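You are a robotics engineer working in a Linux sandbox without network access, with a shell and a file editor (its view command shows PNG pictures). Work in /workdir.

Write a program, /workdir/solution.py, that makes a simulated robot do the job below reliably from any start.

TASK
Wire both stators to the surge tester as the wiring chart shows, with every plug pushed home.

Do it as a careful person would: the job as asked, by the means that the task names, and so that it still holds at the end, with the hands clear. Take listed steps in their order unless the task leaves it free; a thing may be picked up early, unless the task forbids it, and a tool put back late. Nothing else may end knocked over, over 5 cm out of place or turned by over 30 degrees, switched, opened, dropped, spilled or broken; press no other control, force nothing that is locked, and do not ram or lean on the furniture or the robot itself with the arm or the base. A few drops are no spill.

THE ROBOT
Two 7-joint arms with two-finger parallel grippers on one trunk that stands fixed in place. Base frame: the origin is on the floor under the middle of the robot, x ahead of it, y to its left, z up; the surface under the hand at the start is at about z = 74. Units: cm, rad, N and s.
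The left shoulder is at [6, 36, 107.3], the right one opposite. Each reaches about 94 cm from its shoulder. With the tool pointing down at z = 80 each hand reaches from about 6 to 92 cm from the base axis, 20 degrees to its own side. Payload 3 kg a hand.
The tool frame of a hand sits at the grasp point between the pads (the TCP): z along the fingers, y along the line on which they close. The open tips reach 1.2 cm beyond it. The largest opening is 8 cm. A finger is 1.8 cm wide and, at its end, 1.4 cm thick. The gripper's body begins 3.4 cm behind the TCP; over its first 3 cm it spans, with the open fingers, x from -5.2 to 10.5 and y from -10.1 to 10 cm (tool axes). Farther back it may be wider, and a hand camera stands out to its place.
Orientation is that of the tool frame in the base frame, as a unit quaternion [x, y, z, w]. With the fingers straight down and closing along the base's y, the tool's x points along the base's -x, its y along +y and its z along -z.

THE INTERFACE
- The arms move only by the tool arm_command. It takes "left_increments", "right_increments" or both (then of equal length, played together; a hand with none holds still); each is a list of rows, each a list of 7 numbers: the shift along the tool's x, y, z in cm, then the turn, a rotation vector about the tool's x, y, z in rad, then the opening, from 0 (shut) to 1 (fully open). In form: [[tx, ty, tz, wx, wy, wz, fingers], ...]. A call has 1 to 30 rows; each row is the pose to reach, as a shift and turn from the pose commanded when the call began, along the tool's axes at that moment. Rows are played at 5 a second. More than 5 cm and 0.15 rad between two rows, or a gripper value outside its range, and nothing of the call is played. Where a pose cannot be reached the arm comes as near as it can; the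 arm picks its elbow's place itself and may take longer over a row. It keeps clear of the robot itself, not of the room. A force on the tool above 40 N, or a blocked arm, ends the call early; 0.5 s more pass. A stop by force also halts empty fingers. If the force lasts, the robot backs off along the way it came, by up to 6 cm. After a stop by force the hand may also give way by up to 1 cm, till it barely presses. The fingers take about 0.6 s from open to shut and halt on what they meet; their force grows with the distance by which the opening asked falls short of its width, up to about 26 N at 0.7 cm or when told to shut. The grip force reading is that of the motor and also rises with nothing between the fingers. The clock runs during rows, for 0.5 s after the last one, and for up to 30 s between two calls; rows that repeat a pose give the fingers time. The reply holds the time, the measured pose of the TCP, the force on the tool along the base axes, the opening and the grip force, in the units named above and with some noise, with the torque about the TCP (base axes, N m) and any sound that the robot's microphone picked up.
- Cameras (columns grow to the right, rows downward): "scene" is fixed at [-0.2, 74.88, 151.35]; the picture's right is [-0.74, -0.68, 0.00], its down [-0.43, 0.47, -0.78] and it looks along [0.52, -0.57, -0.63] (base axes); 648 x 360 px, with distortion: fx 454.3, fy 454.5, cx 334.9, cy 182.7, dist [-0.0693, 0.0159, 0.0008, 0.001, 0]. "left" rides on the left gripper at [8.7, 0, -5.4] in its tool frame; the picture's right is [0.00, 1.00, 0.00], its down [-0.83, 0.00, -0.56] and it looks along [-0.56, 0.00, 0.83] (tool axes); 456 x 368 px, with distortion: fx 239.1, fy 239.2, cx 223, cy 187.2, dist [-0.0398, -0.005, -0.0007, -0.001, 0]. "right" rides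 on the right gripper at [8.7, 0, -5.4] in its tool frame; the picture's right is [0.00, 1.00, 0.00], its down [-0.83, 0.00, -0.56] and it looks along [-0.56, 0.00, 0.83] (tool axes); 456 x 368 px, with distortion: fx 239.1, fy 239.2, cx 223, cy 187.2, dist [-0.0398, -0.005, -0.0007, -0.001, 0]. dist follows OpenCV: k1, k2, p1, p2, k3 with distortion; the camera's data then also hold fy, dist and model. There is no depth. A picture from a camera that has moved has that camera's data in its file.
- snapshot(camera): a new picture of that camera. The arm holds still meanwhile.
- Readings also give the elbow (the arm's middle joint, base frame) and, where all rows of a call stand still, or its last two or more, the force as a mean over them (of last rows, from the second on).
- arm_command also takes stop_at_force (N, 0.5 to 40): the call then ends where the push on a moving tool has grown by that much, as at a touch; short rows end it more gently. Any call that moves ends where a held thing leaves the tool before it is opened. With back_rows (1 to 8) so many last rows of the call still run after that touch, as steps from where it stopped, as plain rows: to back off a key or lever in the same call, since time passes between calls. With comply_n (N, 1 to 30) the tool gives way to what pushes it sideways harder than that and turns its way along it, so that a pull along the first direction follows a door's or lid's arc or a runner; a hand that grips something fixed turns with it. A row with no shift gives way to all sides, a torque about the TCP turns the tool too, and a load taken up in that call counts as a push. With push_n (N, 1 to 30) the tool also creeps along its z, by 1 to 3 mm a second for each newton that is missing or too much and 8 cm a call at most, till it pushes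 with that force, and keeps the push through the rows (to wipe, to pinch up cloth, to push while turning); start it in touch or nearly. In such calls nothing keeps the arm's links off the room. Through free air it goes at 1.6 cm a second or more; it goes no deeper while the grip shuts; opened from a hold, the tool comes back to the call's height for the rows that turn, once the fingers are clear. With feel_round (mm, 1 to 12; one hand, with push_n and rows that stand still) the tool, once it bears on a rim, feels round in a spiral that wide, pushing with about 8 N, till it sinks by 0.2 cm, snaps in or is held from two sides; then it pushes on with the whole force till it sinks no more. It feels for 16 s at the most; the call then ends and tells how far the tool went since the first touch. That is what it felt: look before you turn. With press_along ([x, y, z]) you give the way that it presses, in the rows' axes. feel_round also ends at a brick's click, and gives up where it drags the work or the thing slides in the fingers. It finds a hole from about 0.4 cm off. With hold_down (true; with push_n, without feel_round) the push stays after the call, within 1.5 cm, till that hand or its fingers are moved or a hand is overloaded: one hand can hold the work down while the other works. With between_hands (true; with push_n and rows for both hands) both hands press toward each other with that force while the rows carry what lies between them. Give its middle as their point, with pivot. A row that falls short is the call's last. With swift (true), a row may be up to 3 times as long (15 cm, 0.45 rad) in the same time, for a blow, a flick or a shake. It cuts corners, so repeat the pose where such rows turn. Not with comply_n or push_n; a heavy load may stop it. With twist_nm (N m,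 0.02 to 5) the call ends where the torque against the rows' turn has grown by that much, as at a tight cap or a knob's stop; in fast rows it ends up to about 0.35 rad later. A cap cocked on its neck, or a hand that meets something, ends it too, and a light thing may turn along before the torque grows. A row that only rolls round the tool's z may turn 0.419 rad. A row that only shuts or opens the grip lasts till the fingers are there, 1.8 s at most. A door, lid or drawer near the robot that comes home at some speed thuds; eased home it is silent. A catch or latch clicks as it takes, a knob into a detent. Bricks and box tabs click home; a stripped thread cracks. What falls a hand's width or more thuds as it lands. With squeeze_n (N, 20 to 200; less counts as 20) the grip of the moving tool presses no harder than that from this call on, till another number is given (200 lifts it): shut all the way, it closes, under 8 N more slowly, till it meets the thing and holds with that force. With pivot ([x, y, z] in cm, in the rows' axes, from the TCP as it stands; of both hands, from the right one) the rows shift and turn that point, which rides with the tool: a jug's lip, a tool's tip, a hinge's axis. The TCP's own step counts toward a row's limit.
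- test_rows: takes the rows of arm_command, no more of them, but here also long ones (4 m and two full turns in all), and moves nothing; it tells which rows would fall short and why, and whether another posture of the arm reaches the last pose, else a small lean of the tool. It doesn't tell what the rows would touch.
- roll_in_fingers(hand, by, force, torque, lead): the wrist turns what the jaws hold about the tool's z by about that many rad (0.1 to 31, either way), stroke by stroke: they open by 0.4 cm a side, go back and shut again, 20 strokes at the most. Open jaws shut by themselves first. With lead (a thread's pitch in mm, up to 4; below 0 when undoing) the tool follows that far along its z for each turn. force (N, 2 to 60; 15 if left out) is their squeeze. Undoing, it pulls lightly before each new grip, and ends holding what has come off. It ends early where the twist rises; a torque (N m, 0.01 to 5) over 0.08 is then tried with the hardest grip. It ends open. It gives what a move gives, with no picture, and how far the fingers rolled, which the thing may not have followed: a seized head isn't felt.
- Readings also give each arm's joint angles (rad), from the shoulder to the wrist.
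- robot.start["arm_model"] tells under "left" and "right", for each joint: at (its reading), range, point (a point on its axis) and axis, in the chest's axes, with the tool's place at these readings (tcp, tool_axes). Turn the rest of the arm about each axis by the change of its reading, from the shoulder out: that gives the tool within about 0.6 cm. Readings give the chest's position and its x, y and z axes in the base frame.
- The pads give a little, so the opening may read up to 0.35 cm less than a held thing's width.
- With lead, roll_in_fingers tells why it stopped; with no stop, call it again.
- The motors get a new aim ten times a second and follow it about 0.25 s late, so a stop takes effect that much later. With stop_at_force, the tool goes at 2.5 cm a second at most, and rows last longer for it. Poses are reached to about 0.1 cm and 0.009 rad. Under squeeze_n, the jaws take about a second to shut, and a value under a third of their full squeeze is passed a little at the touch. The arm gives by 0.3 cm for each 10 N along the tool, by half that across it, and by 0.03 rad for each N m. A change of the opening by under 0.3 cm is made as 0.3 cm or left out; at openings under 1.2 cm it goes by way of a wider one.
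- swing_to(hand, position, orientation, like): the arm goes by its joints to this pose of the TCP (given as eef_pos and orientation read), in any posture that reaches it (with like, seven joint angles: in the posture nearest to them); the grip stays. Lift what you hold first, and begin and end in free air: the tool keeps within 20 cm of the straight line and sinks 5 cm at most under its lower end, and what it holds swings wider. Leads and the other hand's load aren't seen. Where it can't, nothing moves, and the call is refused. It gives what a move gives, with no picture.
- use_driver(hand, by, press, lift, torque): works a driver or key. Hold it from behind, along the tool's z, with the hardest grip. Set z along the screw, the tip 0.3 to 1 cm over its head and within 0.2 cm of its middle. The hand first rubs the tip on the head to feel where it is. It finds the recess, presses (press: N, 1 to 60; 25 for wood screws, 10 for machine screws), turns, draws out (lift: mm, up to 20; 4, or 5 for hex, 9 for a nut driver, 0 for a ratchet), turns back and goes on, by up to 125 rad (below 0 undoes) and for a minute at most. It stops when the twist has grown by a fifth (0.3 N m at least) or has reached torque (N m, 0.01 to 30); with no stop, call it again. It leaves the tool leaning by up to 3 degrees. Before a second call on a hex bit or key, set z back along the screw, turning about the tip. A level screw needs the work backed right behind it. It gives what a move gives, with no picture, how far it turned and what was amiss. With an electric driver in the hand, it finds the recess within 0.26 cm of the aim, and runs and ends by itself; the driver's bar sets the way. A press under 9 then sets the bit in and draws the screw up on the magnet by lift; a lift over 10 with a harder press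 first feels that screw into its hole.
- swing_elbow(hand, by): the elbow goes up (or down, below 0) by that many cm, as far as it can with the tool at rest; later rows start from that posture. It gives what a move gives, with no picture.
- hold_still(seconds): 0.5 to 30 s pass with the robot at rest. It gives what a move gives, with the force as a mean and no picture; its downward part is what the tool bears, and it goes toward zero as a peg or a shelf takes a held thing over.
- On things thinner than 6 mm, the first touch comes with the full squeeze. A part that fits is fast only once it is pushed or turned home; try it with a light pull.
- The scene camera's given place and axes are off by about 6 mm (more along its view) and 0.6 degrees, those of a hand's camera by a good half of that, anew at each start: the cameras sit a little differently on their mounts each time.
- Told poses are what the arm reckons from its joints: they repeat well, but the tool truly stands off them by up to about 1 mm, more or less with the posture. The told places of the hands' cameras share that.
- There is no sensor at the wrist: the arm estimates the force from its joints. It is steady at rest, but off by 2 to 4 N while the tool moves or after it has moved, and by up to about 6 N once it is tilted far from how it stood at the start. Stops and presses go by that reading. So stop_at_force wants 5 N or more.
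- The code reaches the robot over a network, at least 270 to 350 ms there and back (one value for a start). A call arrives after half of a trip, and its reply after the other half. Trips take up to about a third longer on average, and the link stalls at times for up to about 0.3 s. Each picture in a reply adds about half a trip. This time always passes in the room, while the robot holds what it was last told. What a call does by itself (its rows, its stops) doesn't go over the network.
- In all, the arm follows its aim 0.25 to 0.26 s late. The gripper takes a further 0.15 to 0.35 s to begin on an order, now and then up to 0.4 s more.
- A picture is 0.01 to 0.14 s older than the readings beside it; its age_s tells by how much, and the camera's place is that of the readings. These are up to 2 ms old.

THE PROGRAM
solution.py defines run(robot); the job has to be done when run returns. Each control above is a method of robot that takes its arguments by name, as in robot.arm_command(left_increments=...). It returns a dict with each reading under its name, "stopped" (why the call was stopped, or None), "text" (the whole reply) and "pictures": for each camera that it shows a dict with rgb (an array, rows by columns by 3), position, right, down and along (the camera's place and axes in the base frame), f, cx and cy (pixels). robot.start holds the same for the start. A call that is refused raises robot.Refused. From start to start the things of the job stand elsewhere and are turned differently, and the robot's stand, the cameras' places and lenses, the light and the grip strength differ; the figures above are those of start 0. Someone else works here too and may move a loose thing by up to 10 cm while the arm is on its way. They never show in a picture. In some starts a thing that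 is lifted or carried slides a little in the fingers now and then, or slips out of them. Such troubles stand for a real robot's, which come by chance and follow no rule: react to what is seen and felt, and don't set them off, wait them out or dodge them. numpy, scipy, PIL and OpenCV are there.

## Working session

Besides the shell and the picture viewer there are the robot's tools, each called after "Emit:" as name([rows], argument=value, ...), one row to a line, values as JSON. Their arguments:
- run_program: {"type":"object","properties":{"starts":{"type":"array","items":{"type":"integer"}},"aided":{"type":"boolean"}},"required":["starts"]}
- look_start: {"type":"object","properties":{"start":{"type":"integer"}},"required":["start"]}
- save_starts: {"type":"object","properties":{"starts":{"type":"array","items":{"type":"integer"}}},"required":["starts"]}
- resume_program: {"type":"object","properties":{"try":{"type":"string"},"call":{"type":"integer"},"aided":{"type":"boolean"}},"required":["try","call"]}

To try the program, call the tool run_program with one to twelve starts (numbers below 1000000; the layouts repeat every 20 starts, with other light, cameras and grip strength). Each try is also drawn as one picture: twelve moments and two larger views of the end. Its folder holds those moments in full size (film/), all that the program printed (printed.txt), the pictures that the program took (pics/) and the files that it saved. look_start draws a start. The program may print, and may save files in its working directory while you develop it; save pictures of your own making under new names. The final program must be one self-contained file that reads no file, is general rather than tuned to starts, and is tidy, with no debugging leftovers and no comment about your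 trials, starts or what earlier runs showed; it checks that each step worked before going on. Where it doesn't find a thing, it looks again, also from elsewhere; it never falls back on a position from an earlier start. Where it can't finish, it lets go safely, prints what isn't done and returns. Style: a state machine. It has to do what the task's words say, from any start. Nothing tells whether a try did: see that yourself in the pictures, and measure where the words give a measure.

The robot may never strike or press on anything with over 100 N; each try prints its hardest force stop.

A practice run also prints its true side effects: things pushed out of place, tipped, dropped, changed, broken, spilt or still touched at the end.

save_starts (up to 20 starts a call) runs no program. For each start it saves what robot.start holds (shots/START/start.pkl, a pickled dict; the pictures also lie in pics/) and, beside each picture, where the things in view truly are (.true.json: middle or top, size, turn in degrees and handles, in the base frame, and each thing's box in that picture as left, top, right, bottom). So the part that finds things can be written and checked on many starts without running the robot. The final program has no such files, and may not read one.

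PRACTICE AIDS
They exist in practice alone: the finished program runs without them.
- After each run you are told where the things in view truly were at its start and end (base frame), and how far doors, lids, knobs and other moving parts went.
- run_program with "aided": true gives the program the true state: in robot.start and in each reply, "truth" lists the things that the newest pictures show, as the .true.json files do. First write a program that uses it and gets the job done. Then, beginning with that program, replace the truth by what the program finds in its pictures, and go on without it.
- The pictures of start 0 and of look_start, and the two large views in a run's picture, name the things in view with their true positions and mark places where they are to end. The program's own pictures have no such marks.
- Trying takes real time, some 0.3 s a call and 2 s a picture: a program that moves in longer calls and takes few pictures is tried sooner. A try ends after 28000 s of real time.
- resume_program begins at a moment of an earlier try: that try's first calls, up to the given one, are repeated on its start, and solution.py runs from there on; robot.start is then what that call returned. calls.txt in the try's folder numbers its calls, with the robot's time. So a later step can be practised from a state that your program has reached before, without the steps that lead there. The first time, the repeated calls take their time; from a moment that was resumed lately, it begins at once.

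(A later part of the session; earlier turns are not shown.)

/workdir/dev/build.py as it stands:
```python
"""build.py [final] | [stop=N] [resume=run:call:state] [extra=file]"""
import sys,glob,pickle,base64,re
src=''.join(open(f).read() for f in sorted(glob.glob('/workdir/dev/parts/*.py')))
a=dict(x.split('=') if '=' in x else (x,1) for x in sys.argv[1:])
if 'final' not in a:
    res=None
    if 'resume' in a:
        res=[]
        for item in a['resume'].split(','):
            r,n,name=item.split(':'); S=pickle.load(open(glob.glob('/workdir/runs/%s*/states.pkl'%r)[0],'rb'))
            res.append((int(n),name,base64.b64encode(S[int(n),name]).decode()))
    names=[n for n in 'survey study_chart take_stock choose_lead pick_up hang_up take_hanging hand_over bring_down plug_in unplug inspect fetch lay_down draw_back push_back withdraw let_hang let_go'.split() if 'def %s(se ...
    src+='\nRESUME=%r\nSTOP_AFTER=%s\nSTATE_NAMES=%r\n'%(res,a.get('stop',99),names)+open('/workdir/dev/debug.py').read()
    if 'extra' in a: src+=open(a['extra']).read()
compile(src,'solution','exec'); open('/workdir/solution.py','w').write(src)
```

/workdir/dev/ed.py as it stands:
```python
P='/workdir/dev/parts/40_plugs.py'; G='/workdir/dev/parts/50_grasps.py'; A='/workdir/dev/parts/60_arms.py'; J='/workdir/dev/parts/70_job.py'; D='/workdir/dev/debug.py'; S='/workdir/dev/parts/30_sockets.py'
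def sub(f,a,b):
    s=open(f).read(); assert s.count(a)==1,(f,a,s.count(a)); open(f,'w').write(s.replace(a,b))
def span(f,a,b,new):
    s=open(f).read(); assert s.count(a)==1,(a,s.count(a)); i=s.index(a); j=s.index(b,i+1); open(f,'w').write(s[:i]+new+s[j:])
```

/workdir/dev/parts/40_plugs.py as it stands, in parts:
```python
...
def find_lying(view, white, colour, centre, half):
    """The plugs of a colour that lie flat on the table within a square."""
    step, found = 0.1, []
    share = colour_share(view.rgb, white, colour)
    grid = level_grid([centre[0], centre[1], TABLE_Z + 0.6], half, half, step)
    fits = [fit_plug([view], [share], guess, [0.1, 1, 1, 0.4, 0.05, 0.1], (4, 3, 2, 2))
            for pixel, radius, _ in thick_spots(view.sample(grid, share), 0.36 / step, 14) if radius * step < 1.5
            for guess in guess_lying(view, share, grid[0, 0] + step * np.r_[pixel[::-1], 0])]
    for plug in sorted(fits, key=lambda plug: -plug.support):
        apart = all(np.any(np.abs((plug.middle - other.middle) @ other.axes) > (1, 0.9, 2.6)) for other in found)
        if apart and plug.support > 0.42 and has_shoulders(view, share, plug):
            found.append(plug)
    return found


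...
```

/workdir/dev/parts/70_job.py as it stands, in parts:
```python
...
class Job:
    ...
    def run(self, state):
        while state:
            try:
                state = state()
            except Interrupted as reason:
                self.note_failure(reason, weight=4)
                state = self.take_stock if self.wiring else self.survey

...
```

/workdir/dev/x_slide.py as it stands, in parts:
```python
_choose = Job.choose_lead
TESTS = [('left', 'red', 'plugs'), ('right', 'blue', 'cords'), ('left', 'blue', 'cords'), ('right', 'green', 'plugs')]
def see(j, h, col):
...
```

View /tmp/a.png

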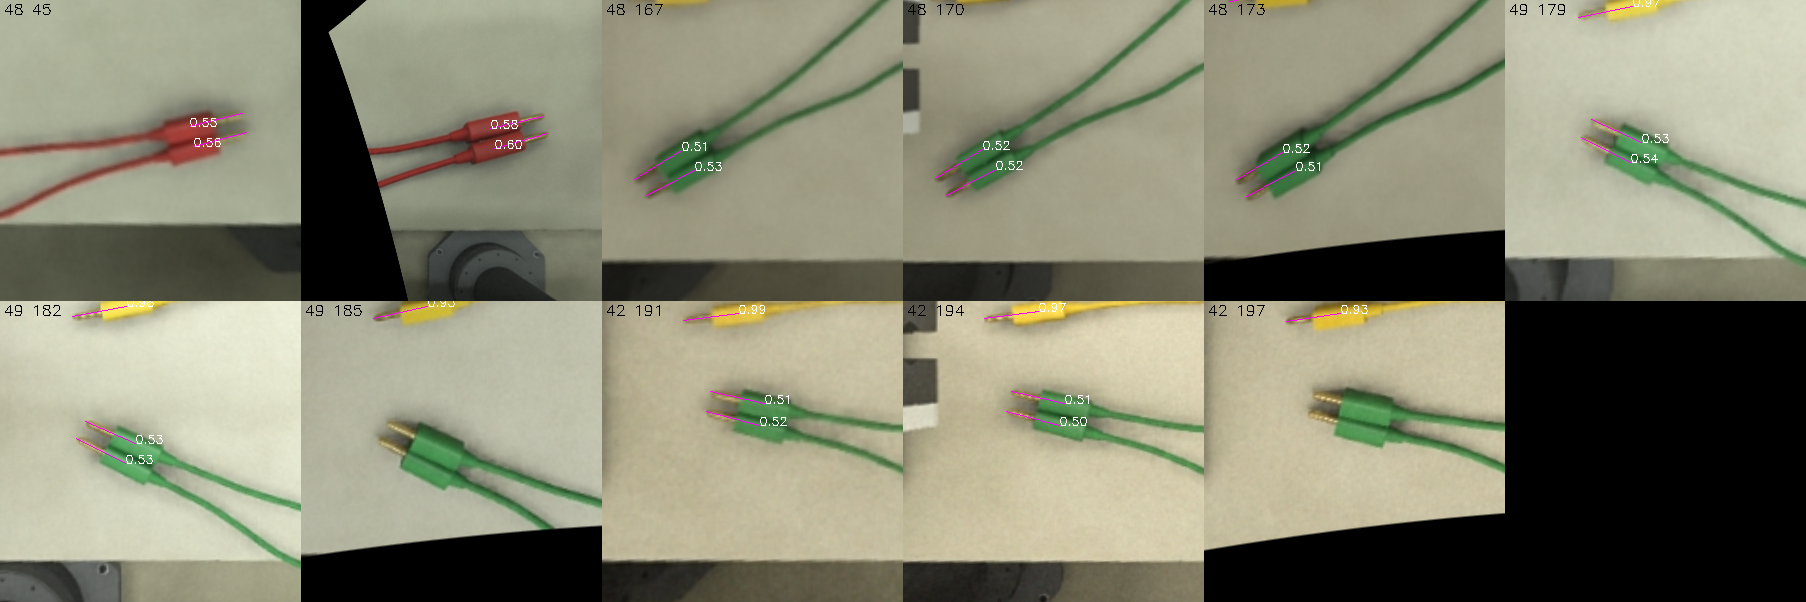

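```bash
cd /workdir/dev; python3 - <<'E'
from ed import *
sub(P,'if radius * step < 1.5','if radius * step < 1.8')
sub(J,'except Interrupted as reason:\n                self.note_failure','except (Interrupted, ValueError) as reason:\n                self.note_failure')
sub('x_slide.py',"TESTS = [('left', 'red', 'plugs'), ('right', 'blue', 'cords'), ('left', 'blue', 'cords'), ('right', 'green', 'plugs')]","TESTS = [('right', 'green', 'plugs'), ('left', 'red', 'plugs'), ('left', 'yellow', 'plugs')]")
E
python3 build.py extra=x_slide.py
```

```text
(no output)
```

Emit:
run_program(starts=[48,49,42,46])

```text
start 48: the program ran to its end; ended at 525 s after 224 calls; force stops 0; side effects: none; picture: runs/027_start48/film.png
truly, at the start (base frame, cm): red test lead middle [33.1, 38.2, 74.3]; red plug middle [33.9, 26.6, 74.6], turned 105.0 degrees; red plug middle [37.8, 27.6, 74.6], turned 108.0 degrees; red test lead middle [54.1, -40.1, 74.4]; red plug middle [54.6, -28.8, 74.6], turned -104.0 degrees; red plug middle [58.3, -29.1, 74.6], turned 87.0 degrees; yellow test lead middle [49.6, -33.7, 74.4]; yellow plug middle [46.5, -22.5, 74.6], turned 169.0 degrees; yellow plug middle [50.4, -22.2, 74.6], turned 174.0 degrees; yellow test lead middle [63.4, 36.7, 74.3]; yellow plug middle [63.4, 25.1, 74.6], turned 105.0 degrees; yellow plug middle [67.3, 25.8, 74.6], turned 97.0 degrees; blue test lead middle [69.0, -37.5, 74.3]; blue plug middle [65.9, -26.3, 74.6], turned 89.0 degrees; blue plug middle [69.9, -25.9, 74.6], turned 101.0 degrees; blue test lead middle [48.7, 36.7, 74.3]
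truly, at the end (base frame, cm): red test lead middle [31.2, 44.3, 74.2]; red plug middle [35.5, 32.6, 74.6], turned 169.0 degrees; red plug middle [39.8, 37.4, 74.6], turned -173.0 degrees; red test lead middle [55.3, -40.1, 74.3]; red plug middle [54.7, -28.4, 74.6], turned -103.0 degrees; red plug middle [58.3, -29.1, 74.6], turned 97.0 degrees; yellow test lead middle [50.4, -33.8, 74.4]; yellow plug middle [46.4, -22.9, 74.6], turned 179.0 degrees; yellow plug middle [50.4, -22.3, 74.6], turned -177.0 degrees; yellow test lead middle [62.2, 45.0, 74.3]; yellow plug middle [60.1, 34.4, 74.6], turned 131.0 degrees; yellow plug middle [64.0, 32.8, 74.6], turned 93.0 degrees; blue test lead middle [69.0, -37.5, 74.3]; blue plug middle [65.9, -26.3, 74.6], turned 89.0 degrees; blue plug middle [69.9, -25.9, 74.6], turned 101.0 degrees; blue test lead middle [48.7, 36.7, 74.3]
filled 0 real 544

start 49: the program ran to its end; ended at 446 s after 197 calls; force stops 0; side effects: none; picture: runs/027_start49/film.png
truly, at the start (base frame, cm): red test lead middle [56.1, 32.8, 74.3]; red plug middle [54.3, 21.3, 74.6], turned 93.0 degrees; red plug middle [58.3, 21.4, 74.6], turned 95.0 degrees; red test lead middle [69.2, -42.1, 74.6]; red plug middle [67.4, -30.3, 74.6], turned -117.0 degrees; red plug middle [72.6, -31.0, 74.6], turned -100.0 degrees; yellow test lead middle [64.5, -42.1, 74.3]; yellow plug middle [60.6, -31.2, 74.6], turned 108.0 degrees; yellow plug middle [64.5, -30.5, 74.6], turned 94.0 degrees; yellow test lead middle [81.3, 28.3, 74.3]; yellow plug middle [76.6, 17.7, 74.6], turned 81.0 degrees; yellow plug middle [80.5, 16.7, 74.6], turned 73.0 degrees; blue test lead middle [71.8, -40.1, 74.6]; blue plug middle [78.0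, -30.6, 74.6], turned -39.0 degrees; blue plug middle [79.9, -31.9, 74.6], turned -27.0 degrees; blue test lead middle [62.3, 30.9, 74.3]
truly, at the end (base frame, cm): red test lead middle [56.7, 37.7, 74.4]; red plug middle [62.4, 28.5, 74.6], turned 142.0 degrees; red test lead middle [69.2, -42.1, 74.6]; red plug middle [67.4, -30.3, 74.6], turned -117.0 degrees; red plug middle [72.6, -31.0, 74.6], turned -100.0 degrees; yellow test lead middle [64.5, -42.1, 74.3]; yellow plug middle [60.6, -31.2, 74.6], turned 108.0 degrees; yellow plug middle [64.5, -30.5, 74.6], turned 94.0 degrees; yellow test lead middle [81.3, 33.9, 74.3]; yellow plug middle [77.5, 23.9, 74.6], turned 111.0 degrees; yellow plug middle [80.1, 21.8, 74.6], turned 79.0 degrees; blue test lead middle [71.8, -40.1, 74.6]; blue plug middle [78.0, -30.6, 74.6], turned -39.0 degrees; blue plug middle [79.9, -31.9, 74.6], turned -27.0 degrees; blue test lead middle [62.6, 31.1, 74.3]; blue plug middle [62.2, 19.8, 74.6], turned 86.0 degrees
filled 0 real 474

start 42: the program ran to its end; ended at 478 s after 214 calls; force stops 0; side effects: none; picture: runs/027_start42/film.png
truly, at the start (base frame, cm): red test lead middle [30.4, 28.6, 74.1]; red plug middle [34.3, 17.6, 74.6], turned -155.0 degrees; red plug middle [37.8, 19.6, 74.6], turned -159.0 degrees; red test lead middle [55.1, -40.3, 74.3]; red plug middle [54.3, -28.7, 74.6], turned 84.0 degrees; red plug middle [58.3, -29.2, 74.6], turned 85.0 degrees; yellow test lead middle [48.7, -40.9, 74.3]; yellow plug middle [45.3, -29.8, 74.6], turned 106.0 degrees; yellow plug middle [49.3, -29.3, 74.6], turned 96.0 degrees; yellow test lead middle [69.8, 29.2, 74.3]; yellow plug middle [68.0, 17.8, 74.6], turned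 96.0 degrees; yellow plug middle [72.0, 17.9, 74.6], turned 88.0 degrees; blue test lead middle [61.6, -43.0, 74.3]; blue plug middle [63.3, -31.6, 74.6], turned 65.0 degrees; blue plug middle [67.1, -32.8, 74.6], turned 77.0 degrees; blue test lead middle [51.9, 32.4, 74.4]
truly, at the end (base frame, cm): red test lead middle [27.8, 31.7, 73.4]; red plug middle [34.2, 20.6, 74.6], turned -142.0 degrees; red plug middle [37.8, 27.6, 74.6], turned -137.0 degrees; red test lead middle [55.1, -40.3, 74.3]; red plug middle [54.3, -28.7, 74.6], turned 84.0 degrees; red plug middle [58.3, -29.2, 74.6], turned 85.0 degrees; yellow test lead middle [48.7, -40.9, 74.3]; yellow plug middle [45.3, -29.8, 74.6], turned 106.0 degrees; yellow plug middle [49.3, -29.3, 74.6], turned 96.0 degrees; yellow test lead middle [61.0, 38.4, 74.4]; yellow plug middle [63.3, 27.9, 74.6], turned -55.0 degrees; yellow plug middle [67.3, 27.8, 74.6], turned 44.0 degrees; blue test lead middle [61.6, -43.0, 74.3]; blue plug middle [63.3, -31.6, 74.6], turned 65.0 degrees; blue plug middle [67.1, -32.8, 74.6], turned 77.0 degrees; blue test lead middle [51.9, 32.4, 74.4]
filled 0 real 507

start 46: the program ran to its end; ended at 432 s after 183 calls; force stops 2, the hardest at 40 N; side effects: surge tester is still touched; picture: runs/027_start46/film.png
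truly, at the start (base frame, cm): red test lead middle [39.1, 37.5, 74.3]; red plug middle [37.0, 26.1, 74.6], turned 91.0 degrees; red plug middle [41.0, 26.0, 74.6], turned 93.0 degrees; red test lead middle [54.9, -32.7, 74.3]; red plug middle [53.4, -21.2, 74.6], turned 90.0 degrees; red plug middle [57.4, -21.4, 74.6], turned 90.0 degrees; yellow test lead middle [47.6, -36.6, 74.3]; yellow plug middle [45.1, -25.3, 74.6], turned 99.0 degrees; yellow plug middle [49.1, -25.1, 74.6], turned 89.0 degrees; yellow test lead middle [70.5, 36.2, 74.3]; yellow plug middle [65.8, 25.6, 74.6], turned 81.0 degrees; yellow plug middle [69.7, 24.7, 74.6], turned 73.0 degrees; blue test lead middle [68.7, -34.6, 74.3]; blue plug middle [62.9, -24.5, 74.6], turned 103.0 degrees; blue plug middle [66.7, -23.1, 74.6], turned 115.0 degrees; blue test lead middle [50.9, 37.9, 74.3]
truly, at the end (base frame, cm): red test lead middle [39.8, 41.6, 74.3]; red plug middle [38.6, 29.2, 74.6], turned 87.0 degrees; red plug middle [44.5, 31.7, 74.6], turned 84.0 degrees; red test lead middle [54.9, -32.7, 74.3]; red plug middle [53.4, -21.2, 74.6], turned 90.0 degrees; red plug middle [57.4, -21.4, 74.6], turned 90.0 degrees; yellow test lead middle [47.6, -36.7, 74.3]; yellow plug middle [45.4, -25.4, 74.6], turned 133.0 degrees; yellow plug middle [49.1, -25.1, 74.6], turned 89.0 degrees; yellow test lead middle [70.4, 36.2, 74.3]; yellow plug middle [67.0, 25.3, 74.6], turned 105.0 degrees; yellow plug middle [68.3, 25.0, 74.6], turned 41.0 degrees; blue test lead middle [68.7, -34.6, 74.3]; blue plug middle [62.9, -24.5, 74.6], turned 103.0 degrees; blue plug middle [66.7, -23.1, 74.6], turned 115.0 degrees; blue test lead middle [50.9, 37.9, 74.3]
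filled 0 real 428
```

```bash
cd /workdir/dev; for s in 48 49 42; do echo == $s; grep -E "LIFTED|STATE (push|draw)|Trace|FAILURE a lead|GIVEUP" ../runs/027_start$s/log.txt | cut -c1-70; done; echo; grep -vE "pic|unwound|free" ../runs/027_start46/log.txt | tail -32 | cut -c1-200
```

```text
== 48
65 156 STATE push_back (6, 3, 'green')
78 186 STATE draw_back (6, 3, 'green')
95 225 LIFTED (6, 3, 'green') 1.12 failures 2
132 311 STATE push_back (0, 0, 'red')
145 341 STATE draw_back (0, 0, 'red')
159 374 LIFTED (0, 0, 'red') 1.12 failures 2
196 462 STATE push_back (2, 1, 'yellow')
209 492 STATE draw_back (2, 1, 'yellow')
223 524 LIFTED (2, 1, 'yellow') 1.12 failures 2
== 49
65 148 STATE push_back (6, 3, 'green')
78 177 STATE draw_back (6, 3, 'green')
92 210 LIFTED (6, 3, 'green') 1.09 failures 2
117 260 STATE push_back (0, 0, 'red')
130 288 STATE draw_back (0, 0, 'red')
144 319 LIFTED (0, 0, 'red') 1.09 failures 2
182 412 STATE draw_back (2, 1, 'yellow')
196 444 LIFTED (2, 1, 'yellow') 1.09 failures 1
== 42
53 112 STATE push_back (6, 3, 'green')
66 141 STATE draw_back (6, 3, 'green')
80 172 LIFTED (6, 3, 'green') 1.11 failures 2
117 257 STATE push_back (0, 0, 'red')
130 286 STATE draw_back (0, 0, 'red')
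144 317 LIFTED (0, 0, 'red') 1.11 failures 2
182 406 STATE draw_back (2, 1, 'yellow')
199 446 STATE draw_back (2, 1, 'yellow')
213 477 LIFTED (2, 1, 'yellow') 1.11 failures 2

80 189    grip right 1.3 -> 1.34 0.0 [ 42.47 -35.32  75.8 ] F [0.8 1.3 4.9]
80 189    FAILURE a plug could not be brought into the open
80 189 STATE choose_lead (6, 3, 'green')
92 219    grip right 0 -> 1.1 36.7 [ 38.12 -25.74  75.37] F [-0.5  0.5  3.8]
92 219 LIFTED (6, 3, 'green') 1.1 failures 2
93 220    grip right 2.1 -> 2.11 0.1 [ 38.12 -25.74  75.37] F [-0.5  0.4  3.8]
99 235 SEE left red ['[37.06 26.4  74.62] ax[-0.01 -1.   -0.02] s0.96', '[41.07 26.4  74.62] ax[-0.   -1.   -0.02] s0.96'] apart 4.01
102 243    grip left 2.35 -> 2.38 2.2 [39.08 26.46 75.27] F [-1.5  0.8  0.2]
103 244    grip left 3.2 -> 3.18 0.2 [39.08 26.45 75.27] F [-1.6  0.7  0. ]
103 244 STATE choose_lead (0, 0, 'red')
117 276 STATE push_back (0, 0, 'red')
118 280    FAILURE a plug could not be brought into the open
118 280 STATE choose_lead (0, 0, 'red')
130 306    grip left 0 -> 0.22 37.1 [40.69 32.93 75.23] F [-1.4  0.6  3.4]
130 306 STATE draw_back (0, 0, 'red')
132 312    grip left 1.3 -> 1.33 0.1 [44.8  38.59 75.79] F [-0.6  0.5  0.4]
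132 312    FAILURE a plug could not be brought into the open
132 312 STATE choose_lead (0, 0, 'red')
144 337    grip left 0 -> 1.1 36.9 [44.5  32.46 75.4 ] F [-1.4  0.2  0.5]
144 337 LIFTED (0, 0, 'red') 1.1 failures 2
145 339    grip left 2.1 -> 2.11 0.0 [44.5  32.46 75.4 ] F [-1.4  0.2  0.5]
151 348 SEE left yellow ['[69.74 25.1  74.61] ax[-0.26 -0.97  0.  ] s0.95', '[65.85 26.03 74.61] ax[-0.23 -0.97  0.  ] s0.94'] apart 4.0
154 356    grip left 2.35 -> 2.38 2.2 [67.78 25.57 75.26] F [-1.2  1.2  1.6]
155 357    grip left 3.2 -> 3.18 0.0 [67.79 25.57 75.26] F [-1.1  1.2  1.6]
155 357 STATE choose_lead (2, 1, 'yellow')
168 392    STOPPED stopped in row 13 (left hand): the force on the tool passed its limit at 40 N (the reading None
168 392    FAILURE stopped in row 13 (left hand): the force on the tool passed its limit at 40 N (the readings are from
168 392 STATE take_stock (2, 1, 'yellow')
169 394 STATE choose_lead (2, 1, 'yellow')
182 430    STOPPED stopped in row 12 (left hand): the force on the tool passed its limit at 40 N (the reading None
182 430    FAILURE stopped in row 12 (left hand): the force on the tool passed its limit at 40 N (the readings are from
182 430 STATE take_stock (2, 1, 'yellow')
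```

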